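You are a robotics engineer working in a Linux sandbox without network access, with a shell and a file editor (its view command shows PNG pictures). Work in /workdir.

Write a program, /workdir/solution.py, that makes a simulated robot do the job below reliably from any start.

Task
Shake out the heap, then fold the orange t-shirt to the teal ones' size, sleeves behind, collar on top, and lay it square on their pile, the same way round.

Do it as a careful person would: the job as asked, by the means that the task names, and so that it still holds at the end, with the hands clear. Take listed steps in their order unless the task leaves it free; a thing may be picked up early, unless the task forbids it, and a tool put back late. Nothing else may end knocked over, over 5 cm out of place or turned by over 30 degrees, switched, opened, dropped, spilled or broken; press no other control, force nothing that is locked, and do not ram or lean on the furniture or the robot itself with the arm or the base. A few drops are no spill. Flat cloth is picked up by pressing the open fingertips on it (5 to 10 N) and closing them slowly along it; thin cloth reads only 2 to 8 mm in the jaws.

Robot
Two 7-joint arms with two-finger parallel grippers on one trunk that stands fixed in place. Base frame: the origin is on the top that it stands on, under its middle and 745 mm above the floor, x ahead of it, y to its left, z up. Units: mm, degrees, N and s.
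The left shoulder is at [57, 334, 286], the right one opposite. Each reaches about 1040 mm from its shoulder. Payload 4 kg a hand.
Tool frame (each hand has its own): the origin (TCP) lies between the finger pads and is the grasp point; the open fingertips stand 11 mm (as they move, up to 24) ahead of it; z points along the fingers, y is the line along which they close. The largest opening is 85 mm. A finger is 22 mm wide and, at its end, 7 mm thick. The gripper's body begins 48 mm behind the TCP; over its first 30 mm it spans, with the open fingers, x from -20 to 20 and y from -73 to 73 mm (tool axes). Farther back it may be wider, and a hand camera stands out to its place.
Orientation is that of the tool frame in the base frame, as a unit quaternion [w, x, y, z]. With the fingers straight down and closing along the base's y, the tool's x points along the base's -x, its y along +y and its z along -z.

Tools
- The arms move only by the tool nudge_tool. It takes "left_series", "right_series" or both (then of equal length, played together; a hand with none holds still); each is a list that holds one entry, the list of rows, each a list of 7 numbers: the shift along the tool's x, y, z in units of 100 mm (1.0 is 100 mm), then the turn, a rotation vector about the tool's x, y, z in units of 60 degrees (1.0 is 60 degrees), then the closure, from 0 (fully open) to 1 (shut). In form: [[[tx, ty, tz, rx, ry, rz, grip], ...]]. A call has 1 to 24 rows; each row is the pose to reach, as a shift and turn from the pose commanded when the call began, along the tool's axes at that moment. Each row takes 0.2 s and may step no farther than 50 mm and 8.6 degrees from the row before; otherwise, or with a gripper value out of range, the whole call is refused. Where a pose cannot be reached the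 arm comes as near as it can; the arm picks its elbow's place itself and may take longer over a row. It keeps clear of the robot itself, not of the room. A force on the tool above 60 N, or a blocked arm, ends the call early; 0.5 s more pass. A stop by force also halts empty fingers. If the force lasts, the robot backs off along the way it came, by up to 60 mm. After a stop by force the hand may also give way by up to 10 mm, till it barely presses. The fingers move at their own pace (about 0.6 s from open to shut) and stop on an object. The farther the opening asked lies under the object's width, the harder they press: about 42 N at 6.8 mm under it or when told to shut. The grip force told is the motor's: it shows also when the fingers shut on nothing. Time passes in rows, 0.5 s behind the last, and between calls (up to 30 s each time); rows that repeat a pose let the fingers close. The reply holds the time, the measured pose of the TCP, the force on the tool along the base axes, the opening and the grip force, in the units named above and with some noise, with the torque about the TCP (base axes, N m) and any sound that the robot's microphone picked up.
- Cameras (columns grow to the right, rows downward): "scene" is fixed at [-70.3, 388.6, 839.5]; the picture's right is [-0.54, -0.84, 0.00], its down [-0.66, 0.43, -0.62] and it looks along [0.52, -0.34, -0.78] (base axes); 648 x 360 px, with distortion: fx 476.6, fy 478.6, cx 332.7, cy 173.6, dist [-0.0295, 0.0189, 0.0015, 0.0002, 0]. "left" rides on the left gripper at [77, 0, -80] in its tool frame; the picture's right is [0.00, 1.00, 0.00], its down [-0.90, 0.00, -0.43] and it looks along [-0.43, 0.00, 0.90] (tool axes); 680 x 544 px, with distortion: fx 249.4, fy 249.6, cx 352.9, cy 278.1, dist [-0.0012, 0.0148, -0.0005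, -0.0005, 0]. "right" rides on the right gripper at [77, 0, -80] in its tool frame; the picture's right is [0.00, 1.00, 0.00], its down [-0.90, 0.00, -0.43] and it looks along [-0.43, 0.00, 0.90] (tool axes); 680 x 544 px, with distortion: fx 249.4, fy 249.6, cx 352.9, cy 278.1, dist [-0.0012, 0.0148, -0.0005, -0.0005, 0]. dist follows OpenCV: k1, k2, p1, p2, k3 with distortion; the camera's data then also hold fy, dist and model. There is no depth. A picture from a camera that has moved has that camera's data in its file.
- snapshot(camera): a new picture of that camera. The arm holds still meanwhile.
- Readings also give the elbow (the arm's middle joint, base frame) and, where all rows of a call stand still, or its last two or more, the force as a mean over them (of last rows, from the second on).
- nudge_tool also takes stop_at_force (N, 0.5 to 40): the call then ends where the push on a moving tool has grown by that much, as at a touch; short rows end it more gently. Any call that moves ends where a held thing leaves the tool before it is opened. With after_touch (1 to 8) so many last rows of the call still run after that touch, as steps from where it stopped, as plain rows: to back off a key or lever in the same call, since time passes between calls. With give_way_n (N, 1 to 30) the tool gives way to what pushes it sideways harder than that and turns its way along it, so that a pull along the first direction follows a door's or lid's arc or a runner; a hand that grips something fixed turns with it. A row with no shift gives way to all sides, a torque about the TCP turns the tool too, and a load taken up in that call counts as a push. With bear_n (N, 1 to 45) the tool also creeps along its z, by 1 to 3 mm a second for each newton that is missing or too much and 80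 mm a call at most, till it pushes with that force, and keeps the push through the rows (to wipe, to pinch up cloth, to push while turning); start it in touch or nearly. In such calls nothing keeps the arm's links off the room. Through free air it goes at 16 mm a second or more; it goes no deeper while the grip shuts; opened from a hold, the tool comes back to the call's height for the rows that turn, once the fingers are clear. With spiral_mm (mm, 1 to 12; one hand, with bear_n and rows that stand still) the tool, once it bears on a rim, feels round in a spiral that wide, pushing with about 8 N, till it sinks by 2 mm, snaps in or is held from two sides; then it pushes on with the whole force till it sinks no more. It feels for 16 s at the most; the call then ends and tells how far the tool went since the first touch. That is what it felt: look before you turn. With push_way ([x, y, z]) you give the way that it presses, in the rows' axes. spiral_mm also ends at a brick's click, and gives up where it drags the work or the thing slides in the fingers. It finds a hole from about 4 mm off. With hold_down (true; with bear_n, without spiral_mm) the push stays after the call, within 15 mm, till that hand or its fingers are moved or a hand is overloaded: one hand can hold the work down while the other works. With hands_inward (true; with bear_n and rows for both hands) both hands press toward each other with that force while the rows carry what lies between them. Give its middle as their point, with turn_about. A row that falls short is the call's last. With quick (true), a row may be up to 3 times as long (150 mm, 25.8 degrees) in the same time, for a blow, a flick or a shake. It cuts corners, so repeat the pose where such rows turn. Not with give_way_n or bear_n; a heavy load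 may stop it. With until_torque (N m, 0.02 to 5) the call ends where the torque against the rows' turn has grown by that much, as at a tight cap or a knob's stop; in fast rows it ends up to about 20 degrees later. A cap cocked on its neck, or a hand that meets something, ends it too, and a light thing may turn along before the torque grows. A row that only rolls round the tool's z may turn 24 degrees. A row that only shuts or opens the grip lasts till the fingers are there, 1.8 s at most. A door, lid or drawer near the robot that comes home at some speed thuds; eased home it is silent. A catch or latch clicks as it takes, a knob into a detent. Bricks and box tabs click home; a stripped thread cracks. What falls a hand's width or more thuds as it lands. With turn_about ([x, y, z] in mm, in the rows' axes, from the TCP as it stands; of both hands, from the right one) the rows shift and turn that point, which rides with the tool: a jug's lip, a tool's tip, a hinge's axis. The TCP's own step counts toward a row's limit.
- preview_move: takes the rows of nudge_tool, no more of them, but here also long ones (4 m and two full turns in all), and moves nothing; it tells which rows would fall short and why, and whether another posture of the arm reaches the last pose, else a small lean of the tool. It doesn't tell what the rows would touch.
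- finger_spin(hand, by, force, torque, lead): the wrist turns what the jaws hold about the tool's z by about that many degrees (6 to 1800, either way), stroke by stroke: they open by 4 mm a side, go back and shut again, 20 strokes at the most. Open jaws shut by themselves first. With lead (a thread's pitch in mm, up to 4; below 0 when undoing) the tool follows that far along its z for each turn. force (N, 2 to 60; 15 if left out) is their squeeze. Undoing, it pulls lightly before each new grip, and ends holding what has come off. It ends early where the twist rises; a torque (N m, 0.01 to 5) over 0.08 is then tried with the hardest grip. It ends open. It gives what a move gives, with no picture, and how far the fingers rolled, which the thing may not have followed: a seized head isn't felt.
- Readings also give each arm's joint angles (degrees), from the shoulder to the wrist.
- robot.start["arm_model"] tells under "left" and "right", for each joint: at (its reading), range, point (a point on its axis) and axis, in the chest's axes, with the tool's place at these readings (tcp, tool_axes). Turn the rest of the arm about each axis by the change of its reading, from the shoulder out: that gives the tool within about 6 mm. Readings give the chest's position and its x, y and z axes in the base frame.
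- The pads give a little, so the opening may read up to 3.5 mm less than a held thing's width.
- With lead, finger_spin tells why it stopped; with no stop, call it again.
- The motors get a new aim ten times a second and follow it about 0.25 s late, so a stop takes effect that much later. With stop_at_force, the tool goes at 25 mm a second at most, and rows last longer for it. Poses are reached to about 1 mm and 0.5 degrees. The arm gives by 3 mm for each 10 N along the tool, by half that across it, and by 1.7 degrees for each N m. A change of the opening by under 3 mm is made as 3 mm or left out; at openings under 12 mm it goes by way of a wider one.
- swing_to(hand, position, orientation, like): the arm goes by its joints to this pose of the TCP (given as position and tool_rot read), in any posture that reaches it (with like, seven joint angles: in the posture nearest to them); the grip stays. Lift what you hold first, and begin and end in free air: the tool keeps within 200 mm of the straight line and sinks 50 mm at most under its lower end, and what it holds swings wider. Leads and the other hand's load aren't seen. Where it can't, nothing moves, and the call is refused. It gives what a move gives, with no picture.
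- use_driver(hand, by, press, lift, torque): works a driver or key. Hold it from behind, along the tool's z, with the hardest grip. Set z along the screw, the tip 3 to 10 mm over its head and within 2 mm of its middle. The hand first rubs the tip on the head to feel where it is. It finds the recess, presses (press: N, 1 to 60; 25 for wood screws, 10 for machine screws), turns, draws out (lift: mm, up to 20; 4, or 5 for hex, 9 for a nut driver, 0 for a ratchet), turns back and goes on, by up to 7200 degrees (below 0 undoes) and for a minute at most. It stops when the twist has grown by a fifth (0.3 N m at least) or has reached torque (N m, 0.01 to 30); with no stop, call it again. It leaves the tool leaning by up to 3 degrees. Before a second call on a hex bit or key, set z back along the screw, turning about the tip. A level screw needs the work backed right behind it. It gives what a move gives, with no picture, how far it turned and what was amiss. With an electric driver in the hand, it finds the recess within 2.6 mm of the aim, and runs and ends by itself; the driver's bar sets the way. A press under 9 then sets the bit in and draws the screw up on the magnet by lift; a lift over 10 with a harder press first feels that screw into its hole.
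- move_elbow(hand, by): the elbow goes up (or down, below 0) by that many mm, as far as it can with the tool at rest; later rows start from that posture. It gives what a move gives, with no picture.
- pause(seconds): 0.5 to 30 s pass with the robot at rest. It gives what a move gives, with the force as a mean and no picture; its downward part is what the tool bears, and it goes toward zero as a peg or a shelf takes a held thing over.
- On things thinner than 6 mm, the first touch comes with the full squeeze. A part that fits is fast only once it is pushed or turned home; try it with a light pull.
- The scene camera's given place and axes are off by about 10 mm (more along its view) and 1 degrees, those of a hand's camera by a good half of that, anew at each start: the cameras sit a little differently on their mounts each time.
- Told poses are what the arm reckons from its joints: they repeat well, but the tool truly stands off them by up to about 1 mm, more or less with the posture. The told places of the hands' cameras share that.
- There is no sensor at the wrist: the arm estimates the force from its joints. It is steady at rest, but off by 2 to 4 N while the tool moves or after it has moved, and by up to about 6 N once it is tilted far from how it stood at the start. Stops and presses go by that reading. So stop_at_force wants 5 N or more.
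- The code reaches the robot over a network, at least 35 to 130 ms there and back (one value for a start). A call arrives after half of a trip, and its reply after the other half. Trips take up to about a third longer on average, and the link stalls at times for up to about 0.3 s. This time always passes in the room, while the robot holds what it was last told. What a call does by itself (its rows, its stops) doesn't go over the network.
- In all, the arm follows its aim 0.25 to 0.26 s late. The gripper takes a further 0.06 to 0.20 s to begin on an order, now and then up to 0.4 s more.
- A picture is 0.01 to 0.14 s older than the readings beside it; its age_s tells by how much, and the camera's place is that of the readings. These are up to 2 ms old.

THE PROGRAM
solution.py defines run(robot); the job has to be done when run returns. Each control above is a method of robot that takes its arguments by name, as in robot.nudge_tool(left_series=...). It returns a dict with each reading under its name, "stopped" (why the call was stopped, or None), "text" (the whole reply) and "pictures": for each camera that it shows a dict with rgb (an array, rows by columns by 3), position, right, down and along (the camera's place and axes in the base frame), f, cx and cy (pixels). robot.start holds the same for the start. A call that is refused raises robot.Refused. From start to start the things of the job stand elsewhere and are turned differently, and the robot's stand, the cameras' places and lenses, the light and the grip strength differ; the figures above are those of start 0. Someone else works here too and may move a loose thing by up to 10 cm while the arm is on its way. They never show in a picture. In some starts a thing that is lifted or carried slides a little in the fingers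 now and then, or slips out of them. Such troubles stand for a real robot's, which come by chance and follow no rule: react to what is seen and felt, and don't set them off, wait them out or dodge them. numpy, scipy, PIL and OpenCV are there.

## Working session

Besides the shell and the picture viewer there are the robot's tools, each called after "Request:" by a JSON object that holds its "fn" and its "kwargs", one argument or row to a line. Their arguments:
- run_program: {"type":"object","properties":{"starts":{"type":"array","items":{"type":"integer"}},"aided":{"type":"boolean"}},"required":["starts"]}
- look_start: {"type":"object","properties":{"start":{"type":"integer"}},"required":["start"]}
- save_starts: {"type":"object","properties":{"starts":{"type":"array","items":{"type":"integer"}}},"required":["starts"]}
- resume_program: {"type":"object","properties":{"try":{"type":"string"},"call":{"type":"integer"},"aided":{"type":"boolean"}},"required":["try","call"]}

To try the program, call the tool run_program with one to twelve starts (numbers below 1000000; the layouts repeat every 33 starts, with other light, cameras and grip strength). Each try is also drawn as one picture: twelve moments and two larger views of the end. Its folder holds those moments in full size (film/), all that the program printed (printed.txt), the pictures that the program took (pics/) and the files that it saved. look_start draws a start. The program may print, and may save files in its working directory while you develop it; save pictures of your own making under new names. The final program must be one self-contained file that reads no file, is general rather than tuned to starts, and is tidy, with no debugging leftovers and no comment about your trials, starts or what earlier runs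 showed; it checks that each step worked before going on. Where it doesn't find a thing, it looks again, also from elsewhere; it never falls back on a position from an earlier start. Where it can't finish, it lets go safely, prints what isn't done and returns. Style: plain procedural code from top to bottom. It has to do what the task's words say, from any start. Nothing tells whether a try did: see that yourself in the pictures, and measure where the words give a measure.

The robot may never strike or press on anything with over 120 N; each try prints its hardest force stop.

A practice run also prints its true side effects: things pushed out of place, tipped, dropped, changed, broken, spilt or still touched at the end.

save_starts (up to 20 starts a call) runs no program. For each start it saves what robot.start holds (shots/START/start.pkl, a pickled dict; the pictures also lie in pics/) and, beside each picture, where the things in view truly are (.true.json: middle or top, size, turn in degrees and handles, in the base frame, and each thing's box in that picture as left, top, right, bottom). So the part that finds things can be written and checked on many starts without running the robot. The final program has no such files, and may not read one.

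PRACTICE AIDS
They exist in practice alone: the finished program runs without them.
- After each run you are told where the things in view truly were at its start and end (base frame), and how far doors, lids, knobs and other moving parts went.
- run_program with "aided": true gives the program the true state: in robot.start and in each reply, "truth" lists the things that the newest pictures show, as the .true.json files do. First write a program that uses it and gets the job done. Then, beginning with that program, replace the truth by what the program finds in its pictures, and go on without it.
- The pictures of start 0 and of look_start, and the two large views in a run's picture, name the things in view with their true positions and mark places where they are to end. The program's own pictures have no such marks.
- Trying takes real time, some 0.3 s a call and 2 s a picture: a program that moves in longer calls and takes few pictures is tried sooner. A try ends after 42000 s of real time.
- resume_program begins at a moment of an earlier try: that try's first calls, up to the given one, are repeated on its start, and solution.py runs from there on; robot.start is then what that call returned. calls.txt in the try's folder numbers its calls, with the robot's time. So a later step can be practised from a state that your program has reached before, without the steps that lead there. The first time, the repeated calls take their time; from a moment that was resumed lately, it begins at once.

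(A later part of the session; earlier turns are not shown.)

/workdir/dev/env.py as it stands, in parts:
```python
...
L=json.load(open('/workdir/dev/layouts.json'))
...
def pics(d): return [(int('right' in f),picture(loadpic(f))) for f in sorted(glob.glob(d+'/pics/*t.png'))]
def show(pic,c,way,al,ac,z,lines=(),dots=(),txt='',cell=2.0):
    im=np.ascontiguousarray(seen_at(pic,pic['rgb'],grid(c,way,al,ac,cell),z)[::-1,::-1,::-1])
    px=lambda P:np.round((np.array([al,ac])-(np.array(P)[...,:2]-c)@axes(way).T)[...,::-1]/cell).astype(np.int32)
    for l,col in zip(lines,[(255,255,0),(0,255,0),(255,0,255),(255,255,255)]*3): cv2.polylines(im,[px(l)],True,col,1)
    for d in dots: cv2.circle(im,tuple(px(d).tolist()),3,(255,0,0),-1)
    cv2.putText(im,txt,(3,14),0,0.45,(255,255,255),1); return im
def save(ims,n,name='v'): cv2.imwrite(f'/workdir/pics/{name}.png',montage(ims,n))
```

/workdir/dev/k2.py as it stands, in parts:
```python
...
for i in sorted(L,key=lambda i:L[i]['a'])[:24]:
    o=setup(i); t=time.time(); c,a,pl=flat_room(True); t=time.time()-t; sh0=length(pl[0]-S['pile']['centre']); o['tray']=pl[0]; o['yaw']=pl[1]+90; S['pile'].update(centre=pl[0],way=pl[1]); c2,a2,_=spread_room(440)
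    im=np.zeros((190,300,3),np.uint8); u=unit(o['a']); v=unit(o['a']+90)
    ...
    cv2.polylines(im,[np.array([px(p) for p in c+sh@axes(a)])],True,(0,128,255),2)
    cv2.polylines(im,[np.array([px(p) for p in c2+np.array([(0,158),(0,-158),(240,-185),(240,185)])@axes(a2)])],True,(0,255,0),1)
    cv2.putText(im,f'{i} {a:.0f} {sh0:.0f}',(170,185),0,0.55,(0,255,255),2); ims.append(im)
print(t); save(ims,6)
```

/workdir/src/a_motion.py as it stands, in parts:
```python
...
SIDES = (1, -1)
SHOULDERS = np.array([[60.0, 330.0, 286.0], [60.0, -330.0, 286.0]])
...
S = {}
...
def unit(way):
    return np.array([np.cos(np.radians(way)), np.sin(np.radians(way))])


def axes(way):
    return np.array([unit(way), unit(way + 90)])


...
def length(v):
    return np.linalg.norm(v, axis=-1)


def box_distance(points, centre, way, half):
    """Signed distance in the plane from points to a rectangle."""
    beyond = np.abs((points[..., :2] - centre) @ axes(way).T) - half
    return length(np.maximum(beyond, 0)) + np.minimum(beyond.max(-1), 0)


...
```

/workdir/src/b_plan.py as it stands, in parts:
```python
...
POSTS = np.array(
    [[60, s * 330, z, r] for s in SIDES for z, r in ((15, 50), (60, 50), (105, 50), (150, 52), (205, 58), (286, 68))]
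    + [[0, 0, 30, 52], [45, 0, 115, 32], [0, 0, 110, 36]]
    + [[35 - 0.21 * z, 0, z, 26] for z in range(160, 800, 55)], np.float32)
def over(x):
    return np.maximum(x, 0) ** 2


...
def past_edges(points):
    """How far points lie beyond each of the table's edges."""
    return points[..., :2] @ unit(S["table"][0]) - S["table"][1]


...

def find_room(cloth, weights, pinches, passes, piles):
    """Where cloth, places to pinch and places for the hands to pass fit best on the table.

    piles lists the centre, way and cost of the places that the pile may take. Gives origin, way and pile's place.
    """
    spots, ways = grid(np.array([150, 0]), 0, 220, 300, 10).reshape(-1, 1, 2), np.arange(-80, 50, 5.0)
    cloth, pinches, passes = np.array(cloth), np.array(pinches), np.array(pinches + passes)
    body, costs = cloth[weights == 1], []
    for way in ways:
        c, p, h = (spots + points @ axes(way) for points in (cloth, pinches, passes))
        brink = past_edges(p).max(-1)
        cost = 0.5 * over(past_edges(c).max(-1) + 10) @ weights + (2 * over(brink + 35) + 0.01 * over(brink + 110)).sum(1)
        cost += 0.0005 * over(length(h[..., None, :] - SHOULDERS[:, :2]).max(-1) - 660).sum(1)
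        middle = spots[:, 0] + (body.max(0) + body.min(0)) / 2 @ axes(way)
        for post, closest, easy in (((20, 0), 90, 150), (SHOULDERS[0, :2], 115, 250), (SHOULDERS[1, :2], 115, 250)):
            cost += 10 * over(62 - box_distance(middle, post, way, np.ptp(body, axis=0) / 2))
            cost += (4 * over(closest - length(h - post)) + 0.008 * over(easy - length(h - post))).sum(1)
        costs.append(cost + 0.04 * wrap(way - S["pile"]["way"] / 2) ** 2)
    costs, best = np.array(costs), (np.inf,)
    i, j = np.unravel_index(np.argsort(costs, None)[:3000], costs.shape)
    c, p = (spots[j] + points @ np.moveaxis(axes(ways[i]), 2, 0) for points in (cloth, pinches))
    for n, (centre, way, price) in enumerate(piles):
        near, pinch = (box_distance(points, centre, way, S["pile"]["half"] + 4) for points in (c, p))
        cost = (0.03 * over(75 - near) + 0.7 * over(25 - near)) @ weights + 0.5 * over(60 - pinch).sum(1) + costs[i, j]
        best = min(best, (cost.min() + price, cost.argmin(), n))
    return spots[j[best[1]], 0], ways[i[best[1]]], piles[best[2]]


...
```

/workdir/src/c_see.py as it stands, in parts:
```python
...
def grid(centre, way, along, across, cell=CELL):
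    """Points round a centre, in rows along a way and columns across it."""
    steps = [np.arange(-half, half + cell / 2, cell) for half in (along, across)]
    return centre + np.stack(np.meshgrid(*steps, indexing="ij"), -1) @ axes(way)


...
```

```bash
cd /workdir && cat dev/act.py dev/e5.py dev/lay.py; cat dev/lib1.py | head -150
```

```text
def rows_for(h, poses):
    p0, r0 = tcp(S["aim"][h]), orient(S["aim"][h]).inv()
    return [[[float(v) for v in (*(r0.apply(tcp(q) - p0) / 100), *((r0 * orient(q)).as_rotvec(degrees=True) / 60), np.clip(1 - q[6] / 85, 0, 1))] for q in poses]]

def key(pair, **more):
    return dict(zip(HANDS, pair)) | more

def choose(paths, tag="", **kw):
    t = time.process_time()
    ways = plan(paths, **kw)
    for i, (strain, lead, poses, order) in enumerate(ways[:3]):
        seq = np.concatenate([lead, poses])[:24]
        try:
            text = call("preview_move", **{h + "_series": rows_for(h, seq[:, k]) for k, h in enumerate(HANDS)})["text"]
        except S["robot"].Refused as e:
            text = str(e)
        if "short" not in text:
            if strain > 30 or i: print("  plan", tag, i, "strain %.0f" % strain, "lean %.0f" % np.linalg.norm(poses[..., 4:6], axis=-1).max())
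            return lead, poses, order
        print("  preview", tag, i, "strain %.0f" % strain, text[:170])
    return ways[0][1:]

def frame(origin, way):
    axes = np.array([unit(way), unit(way + 90)])
    return lambda a, b, z, yaw=0, opening=0, lean=(0, 0): np.array([*(origin + np.array([a, b]) @ axes), z, way + yaw, *(np.array(lean) @ axes), opening], float)

def back(q, by):
    return alter(q, by=orient(q).apply([0, 0, -by]))

def pinch(pair):
    keys = [key([back(q, 14) for q in pair]), key(pair), key([back(q, -0.3) for q in pair])]
    n = int(np.ceil(max(q[6] for q in pair) / 16))
    keys += [key([alter(q, by=orient(q).apply([0.8 if k % 2 else -0.8, 0, 0]), opening=q[6] * max(0, 1 - (k + 1) / n)) for q in pair]) for k in range(n + 1)]
    return track(keys)

def handle(tag, paths, slow=48, away=None, opening=30):
    """Pinch at the first poses, carry through the others, let go, and draw off."""
    away = away if away is not None else [(0, 0, 0)] * 2
    full = [[alter(p[0], by=[0, 0, 90]), *p, alter(p[-1], by=np.array(a) + [0, 0, 12], opening=opening), alter(p[-1], by=np.array(a) + [0, 0, 100], opening=opening)] for p, a in zip(paths, away)]
    lead, poses, order = choose(full, tag)
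    ok = track([key(p) for p in (*lead, poses[0])], step=110)
    ok = pinch(poses[1])
    g = [S["now"][h + "_finger_gap"] for h in HANDS], [S["now"][h + "_wrist_force"][2] for h in HANDS]
    ok = track([key(p) for p in poses[2:-2]], step=slow)
    g += [S["now"][h + "_finger_gap"] for h in HANDS],
    snap("scene")
    track([key([alter(q, by=[0, 0, 3], opening=opening) for q in poses[-3]]), key([alter(q, by=[0, 0, 7], opening=opening) for q in poses[-3]], rows=2), key(poses[-2]), key(poses[-1])])
    print(tag, "t=%.0f real %.0f" % (S["now"]["time"], time.time() - T0), *g, shirt()["lies_open"], shirt()["top_z"])

def look(centre, way, height=330):
    f = frame(centre, way)
    lead, poses, _ = choose([[f(0, 130, height, -90, 45)], [f(0, -130, height, 90, 45)]], "look")
    track([key(p) for p in (*lead, poses[0])], step=110)
    return [snap(h) for h in HANDS]
def run(robot):
    begin(robot)
    s=shirt(); c=np.array(s["centre"][:2])
    i,o=min(LAYOUTS.items(),key=lambda kv:np.linalg.norm(c-kv[1]["heap"]))
    V=VARS[int(i)]; print(i,V)
    S['table']=(o['a'],o['front']-45,o['left'],o['left']-1090); S['pile']=(np.array(o['tray'])+[-2,-5],o['yaw']-89)
    for k,h in enumerate(HANDS):
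        if abs(S["now"][h+"_joint angles"][2])>25: call("move_elbow",hand=h,by=150)
    mid,way,_=flat_room(); F=frame(mid,way); two=(1,-1)
    e=np.array(s["own_corners"][2:])[:,:2]; a=heading(e[0]-e[1])-90
    paths=[]
    for p,sd in zip(e,two):
        f=frame(p,way+wrap(a-way))
        paths.append([f(10,-8*sd,2,90,45,(0,15*sd)),f(10,32*sd,120,90),F(50,230*sd-25,330,90),F(-110,230*sd-25,280,90),F(-60,228*sd-25,230,90),F(60,222*sd-25,110,90),F(140,200*sd-25,60,90)])
    handle("sleeves",paths,away=[(*(unit(way+90)*25*sd),0) for sd in two])
    look(mid,way)
    s=shirt(); e=np.array(s["own_corners"][:2])[:,:2]; e=e[np.argsort(-e@unit(way+90))]; a=heading(e[0]-e[1])-90
    paths=[]
    for p,sd in zip(e,two):
        f=frame(p,way+wrap(a-way)); w=141*sd
        path=[f(15,-15*sd,-1,90,45),f(25,-15*sd,60,90),F(60,w,400,90),F(245,w,415,90),F(195,w,380,90)]
        if V["side"]=="tube": path+=[F(110,110*sd,300,90-45*sd),F(0,55*sd,190,90-110*sd),F(-110,48*sd,80,90-150*sd),F(-195,44*sd,22,90-170*sd)]
        else: path+=[F(-10,w,180,90),F(-160,w,35,90),F(-200,w-3*sd,15,90)]
        paths.append(path)
    handle("hem",paths,away=[(*(unit(way+90)*15*sd*(V["side"]!="tube")-unit(way)*20),0) for sd in two])
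    look(mid,way)
    s=shirt(); e=np.array(s["own_corners"])[:,:2]; hem=e[:2].mean(0); n=np.array(s["neck"][:2]); way=heading(n-hem); F=frame(hem,way)
    loc=(e-hem)@np.array([unit(way),unit(way+90)]).T
    print("flat",np.round(loc).tolist(),np.linalg.norm(n-hem).round())
    half=V["W"]/2
    for sd in (two if V["side"]!="tube" else ()):
        hc=max(loc[:2],key=lambda p:p[1]*sd); sl=max(loc[2:],key=lambda p:p[1]*sd)
        pts=[(hc[0]+V["h"],abs(hc[1])-12),(sl[0]-12,abs(sl[1])-18) if V["side"]=="end" else (315,150)]
        paths=[]
        for al,b in pts:
            r=b-half-4
            paths.append([F(al,b*sd,-1,0,45)]+[F(al,(half+4+r*np.cos(t))*sd,max(0.85*r*np.sin(t),22),0) for t in np.radians([35,75,120,180])])
        handle("side",paths,slow=30,away=[(*(-unit(way+90)*sd*20),0)]*2,opening=25)
        look(hem+unit(way)*207,way)
    P=frame(*S["pile"]); w=half-18; L=225; edge=398
    if V["fin"] in "YW":
        end=2*(415-L+6)-15 if V["fin"]=="W" else 2*(415-215+6)-15
        r=(end-15)/2
        handle("half",[[F(15,w*sd,0,90,45)]+[F(15+r-r*np.cos(t),w*sd,max(.85*r*np.sin(t),35),90) for t in np.radians([30,65,100,140,180])] for sd in two],away=[(*(unit(way)*20),0)]*2)
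        look(hem+unit(way)*300,way)
    if V["fin"]=="X":
        g=edge-15; fold=415-L-6; r=g-fold
        handle("half",[[F(g,w*sd,0,90,45)]+[F(fold+r*np.cos(t),w*sd,max(.85*r*np.sin(t),25),90) for t in np.radians([30,65,100,140,180])] for sd in two],away=[(*(-unit(way)*20),0)]*2)
        look(hem+unit(way)*100,way)
        top=415-2*L-12; d=V.get("d",85); b=half-14; dw=wrap(S["pile"][1]-way)-(S["pile"][1]-way)
        handle("carry",[[F(top+d,b*sd,0,0,70),F(top+d,b*sd,190,0),P(-112+d+50,b*sd,190,dw),P(-112+d+20,b*sd,90,dw),P(-112+d,b*sd,56,dw)] for sd in two],away=[(*(unit(S["pile"][1]+90)*sd*20),0) for sd in two],opening=45)
    dw=90+wrap(S["pile"][1]-way)-(S["pile"][1]-way); off=[(*(-unit(S["pile"][1])*25),0)]*2
    if V["fin"]=="Y":
        handle("flip",[[F(edge-28,w*sd,0,90,75),F(edge-60,w*sd,120,90),F(edge-170,w*sd,270,90),P(140,w*sd,270,dw),P(95,w*sd,215,dw),P(-60,w*sd,85,dw),P(-85,w*sd,65,dw)] for sd in two],away=off,opening=40)
    if V["fin"]=="W":
        g=415-L+15
        handle("flip",[[F(g,w*sd,0,90,60),F(g+30,w*sd,120,90),F(g+140,w*sd,280,90),P(-135,w*sd,280,dw),P(-90,w*sd,225,dw),P(70,w*sd,85,dw),P(100,w*sd,60,dw)] for sd in two],away=[-np.array(a) for a in off],opening=40)
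    if V["fin"]=="Z":
        g=edge-15
        handle("drape",[[F(g,w*sd,0,90,45),F(g-20,w*sd,120,90),F(g-200,w*sd,445,90),P(-95,w*sd,445,dw),P(-45,w*sd,405,dw),P(120,w*sd,250,dw),P(120,w*sd,232,dw),P(20,w*sd,200,dw),P(-55,w*sd,135,dw),P(-90,w*sd,68,dw)] for sd in two],away=off)
    look(*S["pile"],height=230)
    s=shirt(); print("END",np.round((np.array(s["corners"]+s["own_corners"]+[s["neck"]])[:,:2]-S["pile"][0])@np.array([unit(S["pile"][1]),unit(S["pile"][1]+90)]).T).astype(int).tolist())
VARS={1:dict(side="end",W=180,h=25,fin="X"),6:dict(side="end",W=180,h=25,fin="Y"),8:dict(side="end",W=180,h=60,fin="Z"),13:dict(side="end",W=180,h=60,fin="W"),
14:dict(side="root",W=170,h=25,fin="X",d=115),16:dict(side="root",W=170,h=60,fin="Y"),19:dict(side="root",W=170,h=25,fin="Z"),21:dict(side="root",W=190,h=40,fin="W"),
24:dict(side="tube",W=185,h=25,fin="W"),29:dict(side="end",W=170,h=40,fin="Z"),28:dict(side="root",W=190,h=40,fin="X"),30:dict(side="end",W=190,h=40,fin="Y")}
LAYOUTS = {'0': {'a': -45, 'front': 390.0, 'left': 725.0, 'tray': [471.0, 215.0], 'yaw': 70.0, 'heap': [182.0, 73.0], 'ends': [[209.0, 173.0], [125.0, -13.0]]}, '1': {'a': 0, 'front': 645.0, 'left': 580.0, 'tray': [353.0, 257.0], 'yaw': 95.0, 'heap': [367.0, -41.0], 'ends': [[326.0, 54.0], [374.0, -144.0]]}, '2': {'a': -45, 'front': 490.0, 'left': 615.0, 'tray': [417.0, 50.0], 'yaw': 24.0, 'heap': [200.0, -153.0], 'ends': [[205.0, -49.0], [161.0, -249.0]]}, '3': {'a': -45, 'front': 515.0, 'left': 620.0, 'tray': [435.0, 61.0], 'yaw': 64.0, 'heap': [185.0, -140.0], 'ends': [[179.0, -36.0], [158.0, -240.0]]}, '4': {'a': -45, 'front': 490.0, 'left': 735.0, 'tray': [455.0, 135.0], 'yaw': 33.0, 'heap': [237.0, -49.0], 'ends': [[253.0, 54.0], [189.0, -140.0]]}, '5': {'a': -45, 'front': 475.0, 'left': 630.0, 'tray':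 [436.0, 113.0], 'yaw': 72.0, 'heap': [133.0, -128.0], 'ends': [[172.0, -31.0], [66.0, -206.0]]}, '6': {'a': 0, 'front': 600.0, 'left': 585.0, 'tray': [371.0, 303.0], 'yaw': 67.0, 'heap': [373.0, -40.0], 'ends': [[323.0, 51.0], [391.0, -142.0]]}, '7': {'a': -45, 'front': 445.0, 'left': 715.0, 'tray': [417.0, 191.0], 'yaw': 61.0, 'heap': [228.0, -39.0], 'ends': [[243.0, 64.0], [181.0, -131.0]]}, '8': {'a': 0, 'front': 690.0, 'left': 430.0, 'tray': [439.0, 149.0], 'yaw': 85.0, 'heap': [430.0, -153.0], 'ends': [[347.0, -90.0], [488.0, -239.0]]}, '9': {'a': 0, 'front': 545.0, 'left': 575.0, 'tray': [316.0, 314.0], 'yaw': 96.0, 'heap': [252.0, 31.0], 'ends': [[207.0, 124.0], [265.0, -72.0]]}, '10': {'a': 0, 'front': 550.0, 'left': 635.0, 'tray': [282.0, 316.0], 'yaw': 85.0, 'heap': [217.0, 94.0], 'ends': [[162.0, 182.0], [241.0, -7.0]]}, '11': {'a': -45, 'front': 550.0, 'left': 685.0, 'tray': [545.0, 73.0], 'yaw': 63.0, 'heap': [268.0, -88.0], 'ends': [[324.0, 0.0], [187.0, -152.0]]}, '12': {'a': 0, 'front': 595.0, 'left': 415.0, 'tray': [306.0, 170.0], 'yaw': 104.0, 'heap': [245.0, -120.0], 'ends': [[226.0, -18.0], [230.0, -223.0]]}, '13': {'a': 0, 'front': 655.0, 'left': 620.0, 'tray': [363.0, 409.0], 'yaw': 69.0, 'heap': [385.0, 89.0], 'ends': [[296.0, 144.0], [450.0, 9.0]]}, '14': {'a': 0, 'front': 690.0, 'left': 575.0, 'tray': [437.0, 314.0], 'yaw': 95.0, 'heap': [360.0, -17.0], 'ends': [[290.0, 59.0], [402.0, -112.0]]}, '15': {'a': -45, 'front': 570.0, 'left': 555.0, 'tray': [390.0, 2.0], 'yaw': 25.0, 'heap': [202.0, -194.0], 'ends': [[240.0, -98.0], [135.0, -273.0]]}, '16': {'a': 0, 'front': 595.0, 'left': 510.0, 'tray': [318.0, 286.0], 'yaw': 89.0, 'heap': [283.0, -30.0], 'ends': [[213.0, 48.0], [324.0, -125.0]]}, '17': {'a': -45, 'front': 545.0, 'left': 670.0, 'tray':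 [494.0, 101.0], 'yaw': 71.0, 'heap': [261.0, -87.0], 'ends': [[321.0, -2.0], [177.0, -148.0]]}, '18': {'a': 0, 'front': 545.0, 'left': 620.0, 'tray': [308.0, 356.0], 'yaw': 118.0, 'heap': [286.0, 80.0], 'ends': [[199.0, 138.0], [348.0, -2.0]]}, '19': {'a': 0, 'front': 600.0, 'left': 555.0, 'tray': [368.0, 298.0], 'yaw': 111.0, 'heap': [358.0, -44.0], 'ends': [[322.0, 54.0], [359.0, -148.0]]}, '20': {'a': 0, 'front': 500.0, 'left': 640.0, 'tray': [277.0, 350.0], 'yaw': 89.0, 'heap': [236.0, 29.0], 'ends': [[169.0, 109.0], [273.0, -67.0]]}, '21': {'a': 0, 'front': 760.0, 'left': 480.0, 'tray': [546.0, 206.0], 'yaw': 104.0, 'heap': [456.0, -146.0], 'ends': [[410.0, -53.0], [470.0, -249.0]]}, '22': {'a': -45, 'front': 445.0, 'left': 525.0, 'tray': [376.0, 3.0], 'yaw': 39.0, 'heap': [159.0, -158.0], 'ends': [[165.0, -54.0], [119.0, -254.0]]}, '23': {'a': -45, 'front': 495.0, 'left': 550.0, 'tray': [400.0, 37.0], 'yaw': 50.0, 'heap': [166.0, -194.0], 'ends': [[143.0, -93.0], [155.0, -297.0]]}, '24': {'a': 0, 'front': 650.0, 'left': 575.0, 'tray': [384.0, 281.0], 'yaw': 102.0, 'heap': [422.0, -30.0], 'ends': [[355.0, 49.0], [459.0, -127.0]]}, '25': {'a': -45, 'front': 495.0, 'left': 730.0, 'tray': [470.0, 174.0], 'yaw': 43.0, 'heap': [250.0, -95.0], 'ends': [[268.0, 7.0], [200.0, -186.0]]}, '26': {'a': 0, 'front': 590.0, 'left': 535.0, 'tray': [317.0, 280.0], 'yaw': 117.0, 'heap': [334.0, -103.0], 'ends': [[265.0, -26.0], [374.0, -199.0]]}, '27': {'a': 0, 'front': 560.0, 'left': 560.0, 'tray': [307.0, 342.0], 'yaw': 68.0, 'heap': [297.0, 41.0], 'ends': [[222.0, 114.0], [344.0, -51.0]]}, '28': {'a': 0, 'front': 640.0, 'left': 470.0, 'tray': [377.0, 204.0], 'yaw': 107.0, 'heap': [393.0, -122.0], 'ends': [[350.0, -27.0], [402.0, -225.0]]}, '29': {'a': 0, 'front': 640.0, 'left': 540.0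, 'tray': [406.0, 278.0], 'yaw': 100.0, 'heap': [397.0, -99.0], 'ends': [[343.0, -11.0], [420.0, -200.0]]}, '30': {'a': 0, 'front': 590.0, 'left': 630.0, 'tray': [376.0, 388.0], 'yaw': 82.0, 'heap': [315.0, 13.0], 'ends': [[276.0, 109.0], [320.0, -91.0]]}, '31': {'a': 0, 'front': 600.0, 'left': 625.0, 'tray': [314.0, 351.0], 'yaw': 97.0, 'heap': [320.0, 101.0], 'ends': [[298.0, 202.0], [308.0, -2.0]]}, '32': {'a': -45, 'front': 390.0, 'left': 740.0, 'tray': [453.0, 275.0], 'yaw': 38.0, 'heap': [186.0, 88.0], 'ends': [[245.0, 173.0], [103.0, 26.0]]}}
import time
import cv2
import numpy as np
from scipy.spatial.transform import Rotation as Rot

HANDS = ("left", "right")
SIDE = {"left": 1, "right": -1}
SHOULDER = {"left": np.array([60.0, 330.0, 286.0]), "right": np.array([60.0, -330.0, 286.0])}
TIP = 24.4
S = {}
T0 = time.time()

def unit(a):
    return np.array([np.cos(np.radians(a)), np.sin(np.radians(a))])

def heading(v):
    return np.degrees(np.arctan2(v[1], v[0]))

def wrap(a):
    return (a + 180) % 360 - 180

def orient(q):
    """q = x, y, z of the shut fingertips, yaw, lean x, lean y, opening."""
    return Rot.from_rotvec([-q[5], q[4], 0], degrees=True) * Rot.from_euler("z", q[3], degrees=True) * Rot.from_quat([0, 1, 0, 0])

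def tcp(q):
    return q[:3] - orient(q).apply([0, 0, TIP])

def wrist(q):
    return q[:3] - orient(q).apply([0, 0, TIP + 309.5])

def measured(h):
    n = S["now"]
    w, x, y, z = n[h + "_tool_rot"]
    r = Rot.from_quat([x, y, z, w])
    up = -r.apply([0, 0, 1])
    lean = unit(heading(up)) * np.degrees(np.arccos(np.clip(up[2], -1, 1)))
    flat = Rot.from_rotvec([-lean[1], lean[0], 0], degrees=True).inv() * r
    q = np.array([*(np.array(n[h + "_position"]) - up * TIP), heading(flat.apply([-1, 0, 0])), *lean, n[h + "_finger_gap"]])
    guess = heading(wrist(q) - SHOULDER[h]) + 180 - SIDE[h] * n[h + "_joint angles"][6]
    q[3] = guess + wrap(q[3] - guess)
    return q

def begin(robot):
    S["robot"] = robot
    S["now"] = robot.start
    S["truth"] = robot.start.get("truth")
    S["aim"] = {h: measured(h) for h in HANDS}
    for h in HANDS:
        if S["aim"][h][6] < 20: S["aim"][h][6] = 0

def call(name, **kw):
    r = getattr(S["robot"], name)(**kw)
    if "left_position" in r:
        S["now"] = r
    if "truth" in r: S["truth"] = r["truth"]
    return r

def pose(h, p, yaw, lean=(0, 0), opening=0.0):
    q = np.array([*p, yaw, *lean, opening], float)
    az = heading(wrist(q) - SHOULDER[h])
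    q[3] = az + (yaw - az) % 360
    return q

def alter(q, p=None, by=None, opening=None, yaw=None, lean=None):
    q = q.copy()
    if p is not None: q[:3] = p
    if by is not None: q[:3] += by
    if opening is not None: q[6] = opening
    if yaw is not None: q[3] += wrap(yaw - q[3])
    if lean is not None: q[4:6] = lean
    return q

def track(keys, step=48.0, **kw):
    """keys: list of {hand: pose, 'rows': least rows}."""
    hands = [h for h in HANDS if any(h in k for k in keys)]
    quick = step > 49
    cur = {h: S["aim"][h] for h in hands}
    path = []
    for k in keys:
        nxt = {h: k.get(h, cur[h]) for h in hands}
        n = k.get("rows", 1)
        for h in hands:
            d = nxt[h] - cur[h]
            n = max(n, np.linalg.norm(tcp(nxt[h]) - tcp(cur[h])) / k.get("step", step), (abs(d[3]) + np.linalg.norm(d[4:6])) / (20 if quick else 8.3))
        n = int(np.ceil(n - 1e-6))
        path += [{h: cur[h] + (nxt[h] - cur[h]) * (i + 1) / n for h in hands} for i in range(n)]
        cur = nxt
    for a in range(0, len(path), 24):
        args = {}
        for h in hands:
            p0, r0 = tcp(S["aim"][h]), orient(S["aim"][h]).inv()
            args[h + "_series"] = [[[float(v) for v in (*(r0.apply(tcp(w[h]) - p0) / 100), *((r0 * orient(w[h])).as_rotvec(degrees=True) / 60), np.clip(1 - w[h][6] / 85, 0, 1))] for w in path[a:a + 24]]]
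        r = call("nudge_tool", **args, **kw, **({"quick": True} if quick else {}))
        S["aim"].update(path[a:a + 24][-1])
        ex = [l for l in r["text"].split("\n") if not l.startswith(("time", "left_", "right_", "chest", "left joints", "right joints"))]
        if ex: print("   !!", ex)
        if r["stopped"] or "out of reach" in r["text"]:
            for h in hands:
                S["aim"][h] = alter(measured(h), opening=S["aim"][h][6])
            return False
    return True

def swing(h, q):
    az = heading(wrist(q) - SHOULDER[h])
    x, y, z, w = orient(q).as_quat()
    call("swing_to", hand=h, position=tcp(q).tolist(), orientation=[w, x, y, z], like=[-SIDE[h] * az, 10, 0, 95, 0, 75, SIDE[h] * (180 + az - q[3])])
    S["aim"][h] = alter(q, opening=S["aim"][h][6])

def snap(c):
    return call("snapshot", camera=c)["pictures"][c]

def shirt():
    return [t for t in S["truth"] if t["name"].startswith("orange")][0]

def rep(tag=""):
    n = S["now"]
    print(tag, "t=%.1f real %.0f" % (n["time"], time.time() - T0), *[f'| {h[0]} {np.round(measured(h)[:4]).astype(int).tolist()} err {np.linalg.norm(measured(h)[:3]-S["aim"][h][:3]):.0f} g {n[h+"_finger_gap"]} F {np.round(n[h+"_wrist_force"]).astype(int).tolist()} ey {n[h+"_elbow"][1]:.0f}' for h in HANDS])
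    try:
        s = shirt()
        print("      ", np.array(s["own_corners"]).astype(int).tolist(), "neck", np.array(s["neck"]).astype(int).tolist(), s["lies_open"], s["top_z"])
    except Exception:
        pass

def pinch(Q, rows=4):
    """Q: poses at the table with their opening."""
    keys = [{h: alter(q, by=orient(q).apply([0, 0, -14])) for h, q in Q.items()}, dict(Q), {h: alter(q, by=[0, 0, -0.3]) for h, q in Q.items()}]
    keys += [{h: alter(q, by=orient(q).apply([0.6 if k % 2 else -0.6, 0, 0]), opening=q[6] * max(0, 1 - (k + 1) / rows)) for h, q in Q.items()} for k in range(rows + 1)]
    return track(keys)
```

View /workdir/pics/v.png

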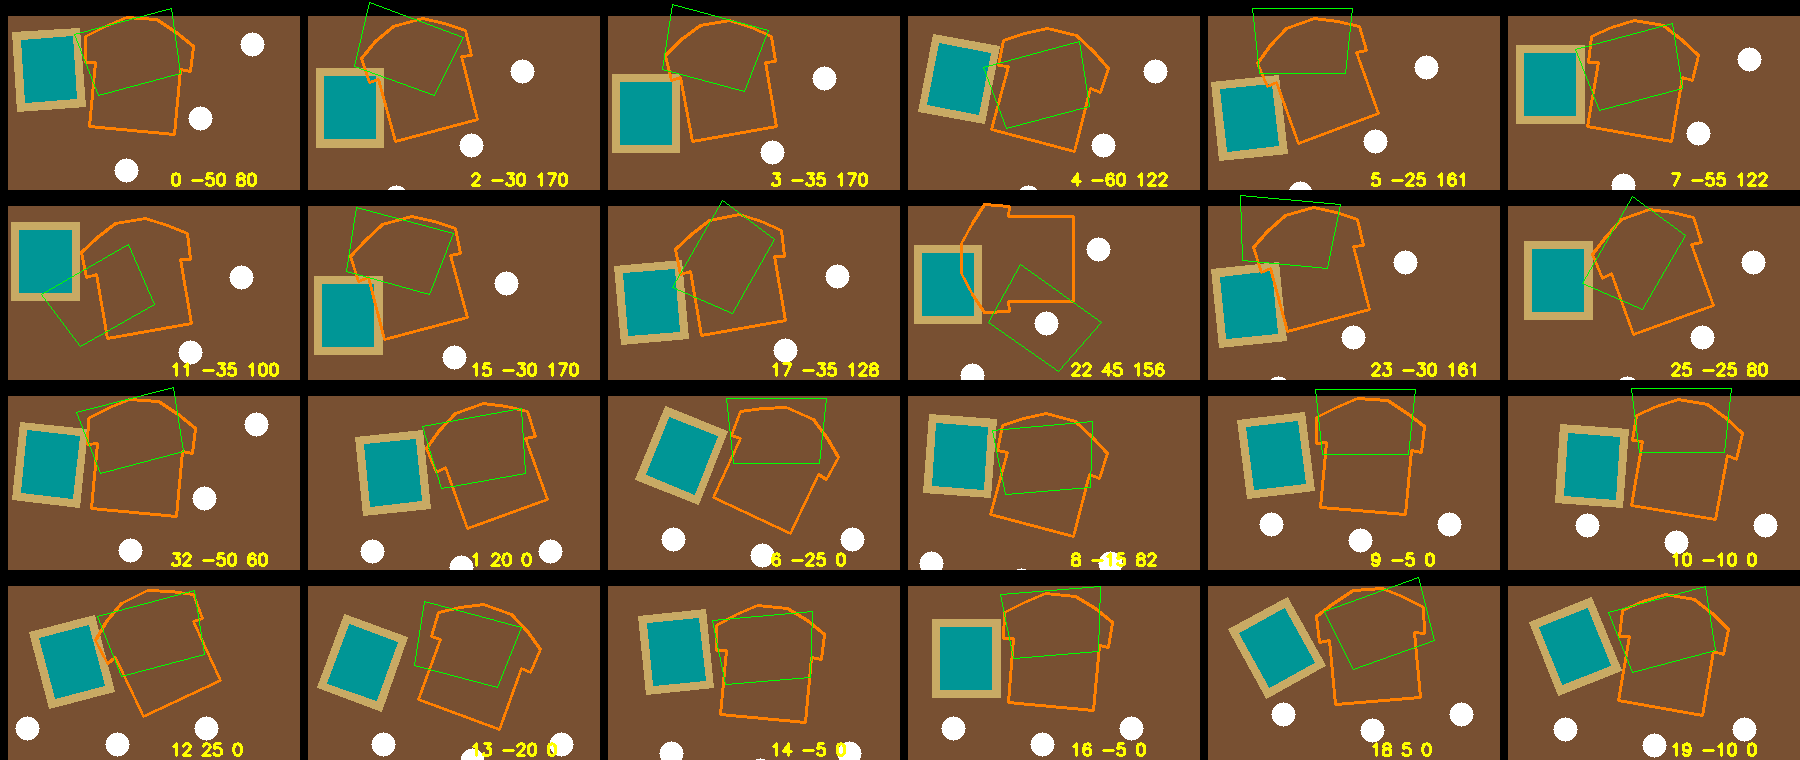

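```bash
cd /workdir && cat > dev/v3.py <<'EOF'
exec(open('/workdir/dev/env.py').read())
ims=[]
for r in ('009_start28','009_start19','009_start14'):
    o=L[r.split('start')[1]]
    for k,p in pics('/workdir/runs/'+r)[-2:-1]: ims.append(show(p,np.array(o['tray']),o['yaw']-90,170,150,50,txt=r,cell=1))
for r in ('010_start0','010_start22','010_start15'):
    o=L[r.split('start')[1]]
    for k,p in pics('/workdir/runs/'+r)[-2:-1]: ims.append(show(p,np.array(o['tray']),o['yaw']-90,170,150,12,txt=r,cell=1))
save(ims,6)
EOF
python3 dev/v3.py; grep -m1 TRUTH runs/010_start0/log.txt | cut -c1-1800
```

```text
4 snapshot left TRUTH [{"name": "orange t-shirt", "centre": [182.0, 73.0, 31.0], "corners": [[80.0, 99.0, 5.0], [189.0, -52.0, 19.0], [257.0, 20.0, 74.0], [215.0, 196.0, 2.0]], "top_z": 100.0, "own_corners": [[212.0, 56.0, 8.0], [200.0, 80.0, 1.0], [209.0, 173.0, 1.0], [125.0, -13.0, 2.0]], "lies_open": 0.21, "neck": [141.0, 95.0, 2.0]}, {"name": "folded teal t-shirt", "centre": [468.0, 211.0, 36.0], "size": [189.0, 229.0, 21.0], "yaw": 71.0, "tilt": 0, "foot_top_z": [26.0, 47.0]}, {"name": "folded teal t-shirt", "centre": [474.0, 220.0, 15.0], "size": [189.0, 229.0, 21.0], "yaw": 69.0, "tilt": 0, "foot_top_z": [3.0, 27.0]}, {"name": "linen tray", "centre": [471.0, 215.0, 6.0], "size": [250.0, 290.0, 12.0], "yaw": 70.0, "tilt": 0, "foot_top_z": [0.0, 12.0]}]
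```

View /workdir/pics/v.png

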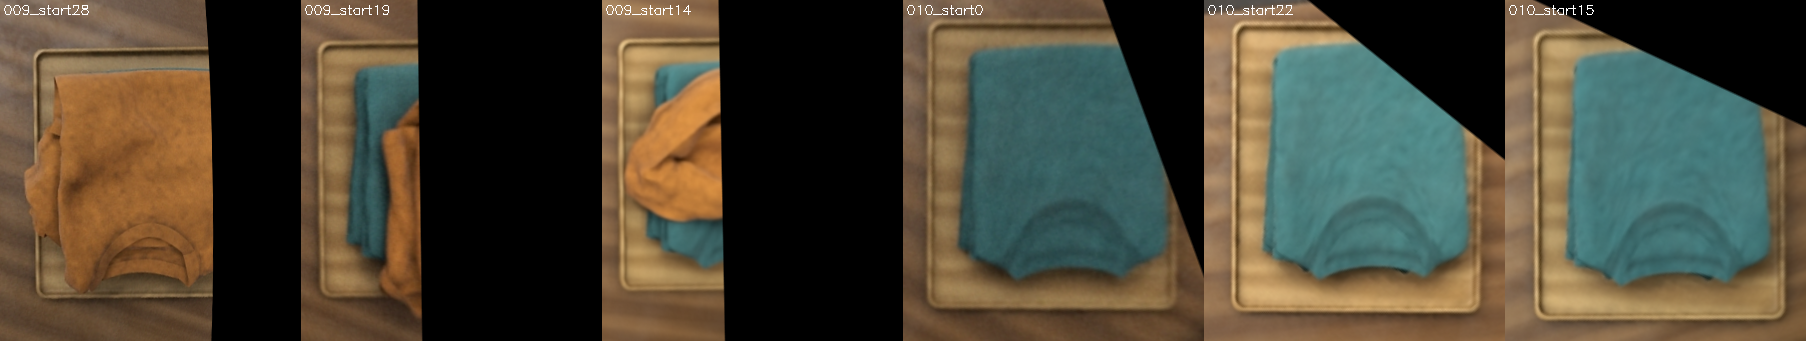

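```bash
cd /workdir && python3 - <<'EOF'
s=open('src/b_plan.py').read()
i=s.index('def find_room')
s=s[:i]+'''def find_room(cloth, weights, pinches, passes, ways, piles):
    """Where cloth, places to pinch and places for the hands to pass fit best on the table.

    piles lists the centre, way and cost of the places that the pile may take. Gives origin, way and pile's place.
    """
    spots = grid(np.array([200, -20]), 0, 240, 300, 10).reshape(-1, 1, 2)
    cloth, pinches, passes = np.array(cloth), np.array(pinches), np.array(pinches + passes)
    body, costs = cloth[weights == 1], []
    for way in ways:
        c, p, h = (spots + points @ axes(way) for points in (cloth, pinches, passes))
        brink = past_edges(p).max(-1)
        cost = 0.5 * over(past_edges(c).max(-1) + 15) @ weights + (2 * over(brink + 35) + 0.02 * over(brink + 110)).sum(1)
        cost += 0.0004 * over(length(h[..., None, :] - SHOULDERS[:, :2]).max(-1) - 690).sum(1)
        middle = spots[:, 0] + (body.max(0) + body.min(0)) / 2 @ axes(way)
        for post, closest, easy in (((20, 0), 90, 150), (SHOULDERS[0, :2], 115, 220), (SHOULDERS[1, :2], 115, 220)):
            cost += 10 * over(62 - box_distance(middle, post, way, np.ptp(body, axis=0) / 2))
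            cost += (4 * over(closest - length(h - post)) + 0.008 * over(easy - length(h - post))).sum(1)
        costs.append(cost + 0.1 * (way - ways.mean()) ** 2)
    costs, best = np.array(costs), (np.inf,)
    i, j = np.nonzero(costs < costs.min() + 2500)
    c, p = (spots[j] + points @ np.moveaxis(axes(ways[i]), 2, 0) for points in (cloth, pinches))
    for n, (centre, way, price) in enumerate(piles):
        left = np.nonzero((costs[i, j] + price < best[0]) & ((length(c.mean(1) - centre) > 270) | (n == 0)))[0]
        if len(left):
            near, pinch = (box_distance(points[left], centre, way, S["pile"]["half"] + 4) for points in (c, p))
            cost = (0.05 * over(90 - near) + 0.7 * over(30 - near)) @ weights + 0.3 * over(80 - pinch).sum(1)
            cost += costs[i[left], j[left]] + price
            best = min(best, (cost.min(), left[cost.argmin()], n))
    return spots[j[best[1]], 0], ways[i[best[1]]], piles[best[2]]


def pile_places(movable=False):
    """Where the pile stands, and the places on the table to which its tray may be slid."""
    pile = S["pile"]
    places = [(pile["centre"], pile["way"], 0)]
    square = pile["way"] + np.clip((S["table"][0][0] - pile["way"] + 45) % 90 - 45, -22, 22)
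    for way in (pile["way"], square) if movable else ():
        for centre in grid(pile["centre"], S["table"][0][0], 220, 220, 20).reshape(-1, 2):
            shift, half = length(centre - pile["centre"]), pile["half"] + 36
            corners = centre + half * [(1, 1), (1, -1), (-1, 1), (-1, -1)] @ axes(way)
            if 30 < shift < 230 and past_edges(corners).max() < 0 and box_distance(POSTS[:13], centre, way, half).min() > 130:
                places.append((centre, way, 900 + 2.5 * shift + 3 * abs(way - pile["way"])))
    return places


def flat_room(movable=False):
    """Room for the flat shirt, from the middle of its hem toward its collar."""
    body = [(a, b) for a in np.linspace(0, 370, 8) for b in (-158, 0, 158)] + [(a, s * 70) for a in (0, 405) for s in SIDES]
    sleeves = [(a, s * 195) for a in (240, 330) for s in SIDES]
    pinches = [(a, s * b) for a, b in ((15, 148), (300, 190), (385, 75)) for s in SIDES]
    passes = [(a, s * 145) for a in range(60, 480, 45) for s in SIDES] + [(15, b) for b in (-90, -30, 30, 90)]
    ways = 0.8 * S["table"][0][0] + np.arange(-30, 31, 5)
    return find_room(body + sleeves, np.r_[np.ones(len(body)), [0.5] * 4], pinches, passes, ways, pile_places(movable))


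def spread_room(span):
    """Room to lay out a shirt that hangs from hands so far apart, from the middle of its lower edge."""
    body = [(a, b) for a in (0, 60, 130, 250) for b in (-158, 0, 158)]
    passes = [(a, s * np.interp(a, (20, 160), (span, min(span, 370))) / 2) for a in range(-50, 260, 50) for s in SIDES]
    ways = 0.8 * S["table"][0][0] + np.arange(-25, 26, 5)
    return find_room(body, np.repeat([1, 1, 1, 0.2], 3), [(15, 150), (15, -150)], passes, ways, pile_places())
'''
open('src/b_plan.py','w').write(s)
EOF
sed -i 's/(240,-185),(240,185)/(265,-185),(265,185)/; s/print(t); save/save/; s/t=time.time()-t;/print(round(time.time()-t,1),end=" ");/' dev/k2.py; python3 dev/k2.py
```

```text
1.3 1.6 1.8 2.4 1.2 1.5 2.5 2.2 2.6 0.8 1.2 2.6 1.0 2.5 1.3 3.7 0.7 0.8 1.3 1.8 3.1 1.2 0.6 1.0 
```

View /workdir/pics/v.png

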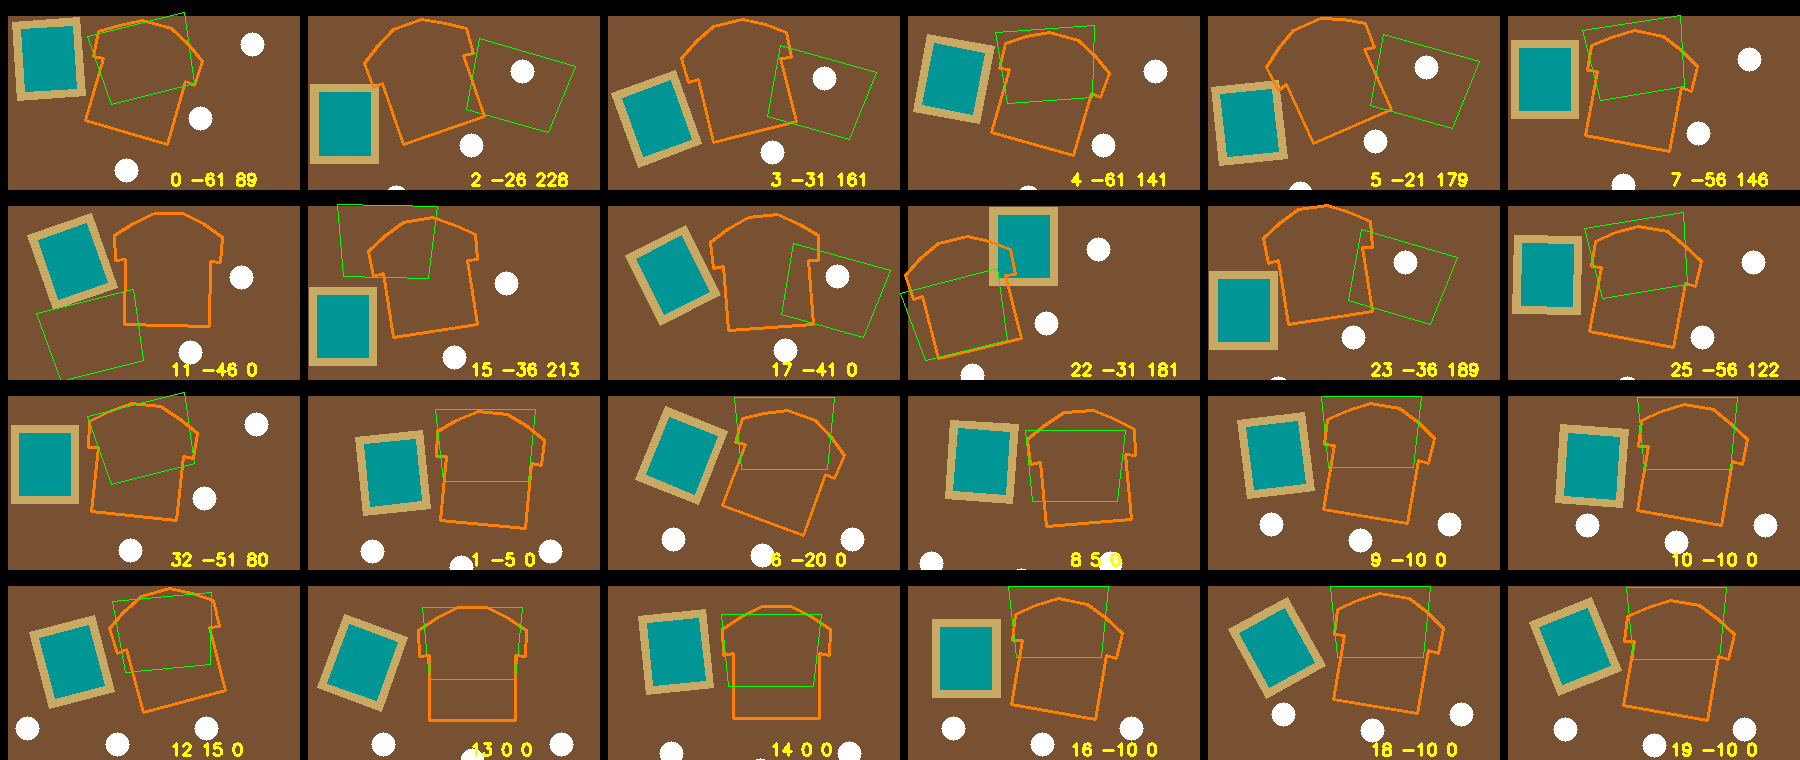

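```bash
cd /workdir && python3 - <<'EOF'
s=open('src/b_plan.py').read()
s=s.replace('def find_room(cloth, weights, pinches, passes, ways, piles):','def find_room(cloth, weights, pinches, passes, spots, ways, piles):')
s=s.replace('''    spots = grid(np.array([200, -20]), 0, 240, 300, 10).reshape(-1, 1, 2)
    cloth, pinches, passes = np.array(cloth), np.array(pinches), np.array(pinches + passes)
''','''    cloth, pinches, passes, spots = np.array(cloth), np.array(pinches), np.array(pinches + passes), spots.reshape(-1, 1, 2)
''')
s=s.replace('''    ways = 0.8 * S["table"][0][0] + np.arange(-30, 31, 5)
    return find_room(body + sleeves, np.r_[np.ones(len(body)), [0.5] * 4], pinches, passes, ways, pile_places(movable))''','''    spots, ways = grid(np.array([200, -20]), 0, 240, 300, 10), 0.6 * S["table"][0][0] + np.arange(-35, 36, 5)
    return find_room(body + sleeves, np.r_[np.ones(len(body)), [0.5] * 4], pinches, passes, spots, ways, pile_places(heap))''')
s=s.replace('''    ways = 0.8 * S["table"][0][0] + np.arange(-25, 26, 5)
    return find_room(body, np.repeat([1, 1, 1, 0.2], 3), [(15, 150), (15, -150)], passes, ways, pile_places())''','''    hem, way = S["room"]
    spots, ways = grid(hem + 110 * unit(way), way, 90, 60, 10), way + np.arange(-20, 21, 5)
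    return find_room(body, np.repeat([1, 1, 1, 0.4], 3), [(15, 150), (15, -150)], passes, spots, ways, pile_places())[:2]''')
s=s.replace('def flat_room(movable=False)','def flat_room(heap=None)').replace('def pile_places(movable=False)','def pile_places(heap=None)').replace('if movable else ()','if heap is not None else ()')
s=s.replace('to which its tray may be slid."""','to which its tray may be slid away from a heap."""')
s=s.replace('''            if 30 < shift < 230 and past_edges(corners).max() < 0 and box_distance(POSTS[:13], centre, way, half).min() > 130:
''','''            clear = past_edges(corners).max() < 5 and box_distance(POSTS[:13], centre, way, half).min() > 115
            if clear and 30 < shift < 230 and (centre - pile["centre"]) @ (pile["centre"] - heap) > 0:
''')
open('src/b_plan.py','w').write(s)
EOF
sed -i 's/flat_room(True);/flat_room(np.array(o["heap"])); S["room"]=c,a;/' dev/k2.py; sed -i 's/\[:24\]/[:18]/' dev/k2.py; python3 dev/k2.py
```

```text
0.9 Traceback (most recent call last):
  File "/workdir/dev/k2.py", line 9, in <module>
    o=setup(i); t=time.time(); c,a,pl=flat_room(np.array(o["heap"])); S["room"]=c,a; print(round(time.time()-t,1),end=" "); sh0=length(pl[0]-S['pile']['centre']); o['tray']=pl[0]; o['yaw']=pl[1]+90; S['pile'].update(centre=pl[0],way=pl[1]); c2,a2,_=spread_room(440)
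                                                                                                                                                                                                                                                 ^^^^^^^
ValueError: not enough values to unpack (expected 3, got 2)
```

View /workdir/pics/v.png

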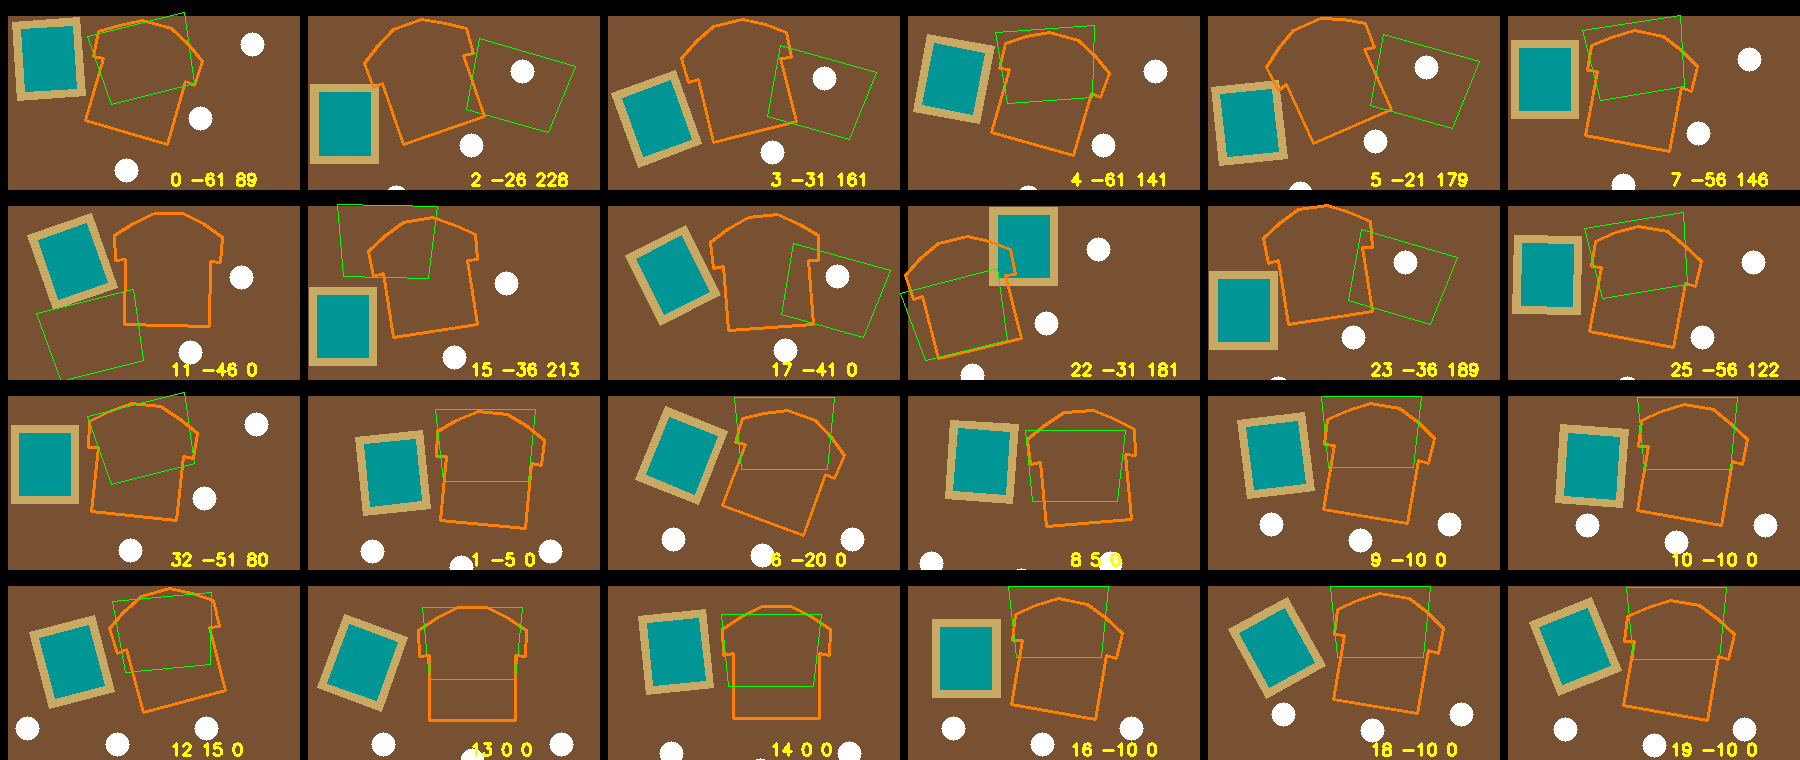

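```bash
cd /workdir && sed -i 's/c2,a2,_=/c2,a2=/; s/save(ims,6)/save([cv2.resize(m,None,fx=.7,fy=.7,interpolation=3) for m in ims],6)/' dev/k2.py; python3 dev/k2.py && echo ok
```

```text
0.8 1.2 1.3 2.2 1.1 1.4 1.4 1.8 1.3 0.8 0.8 1.7 0.7 1.4 0.8 1.7 0.7 0.7 ok
```

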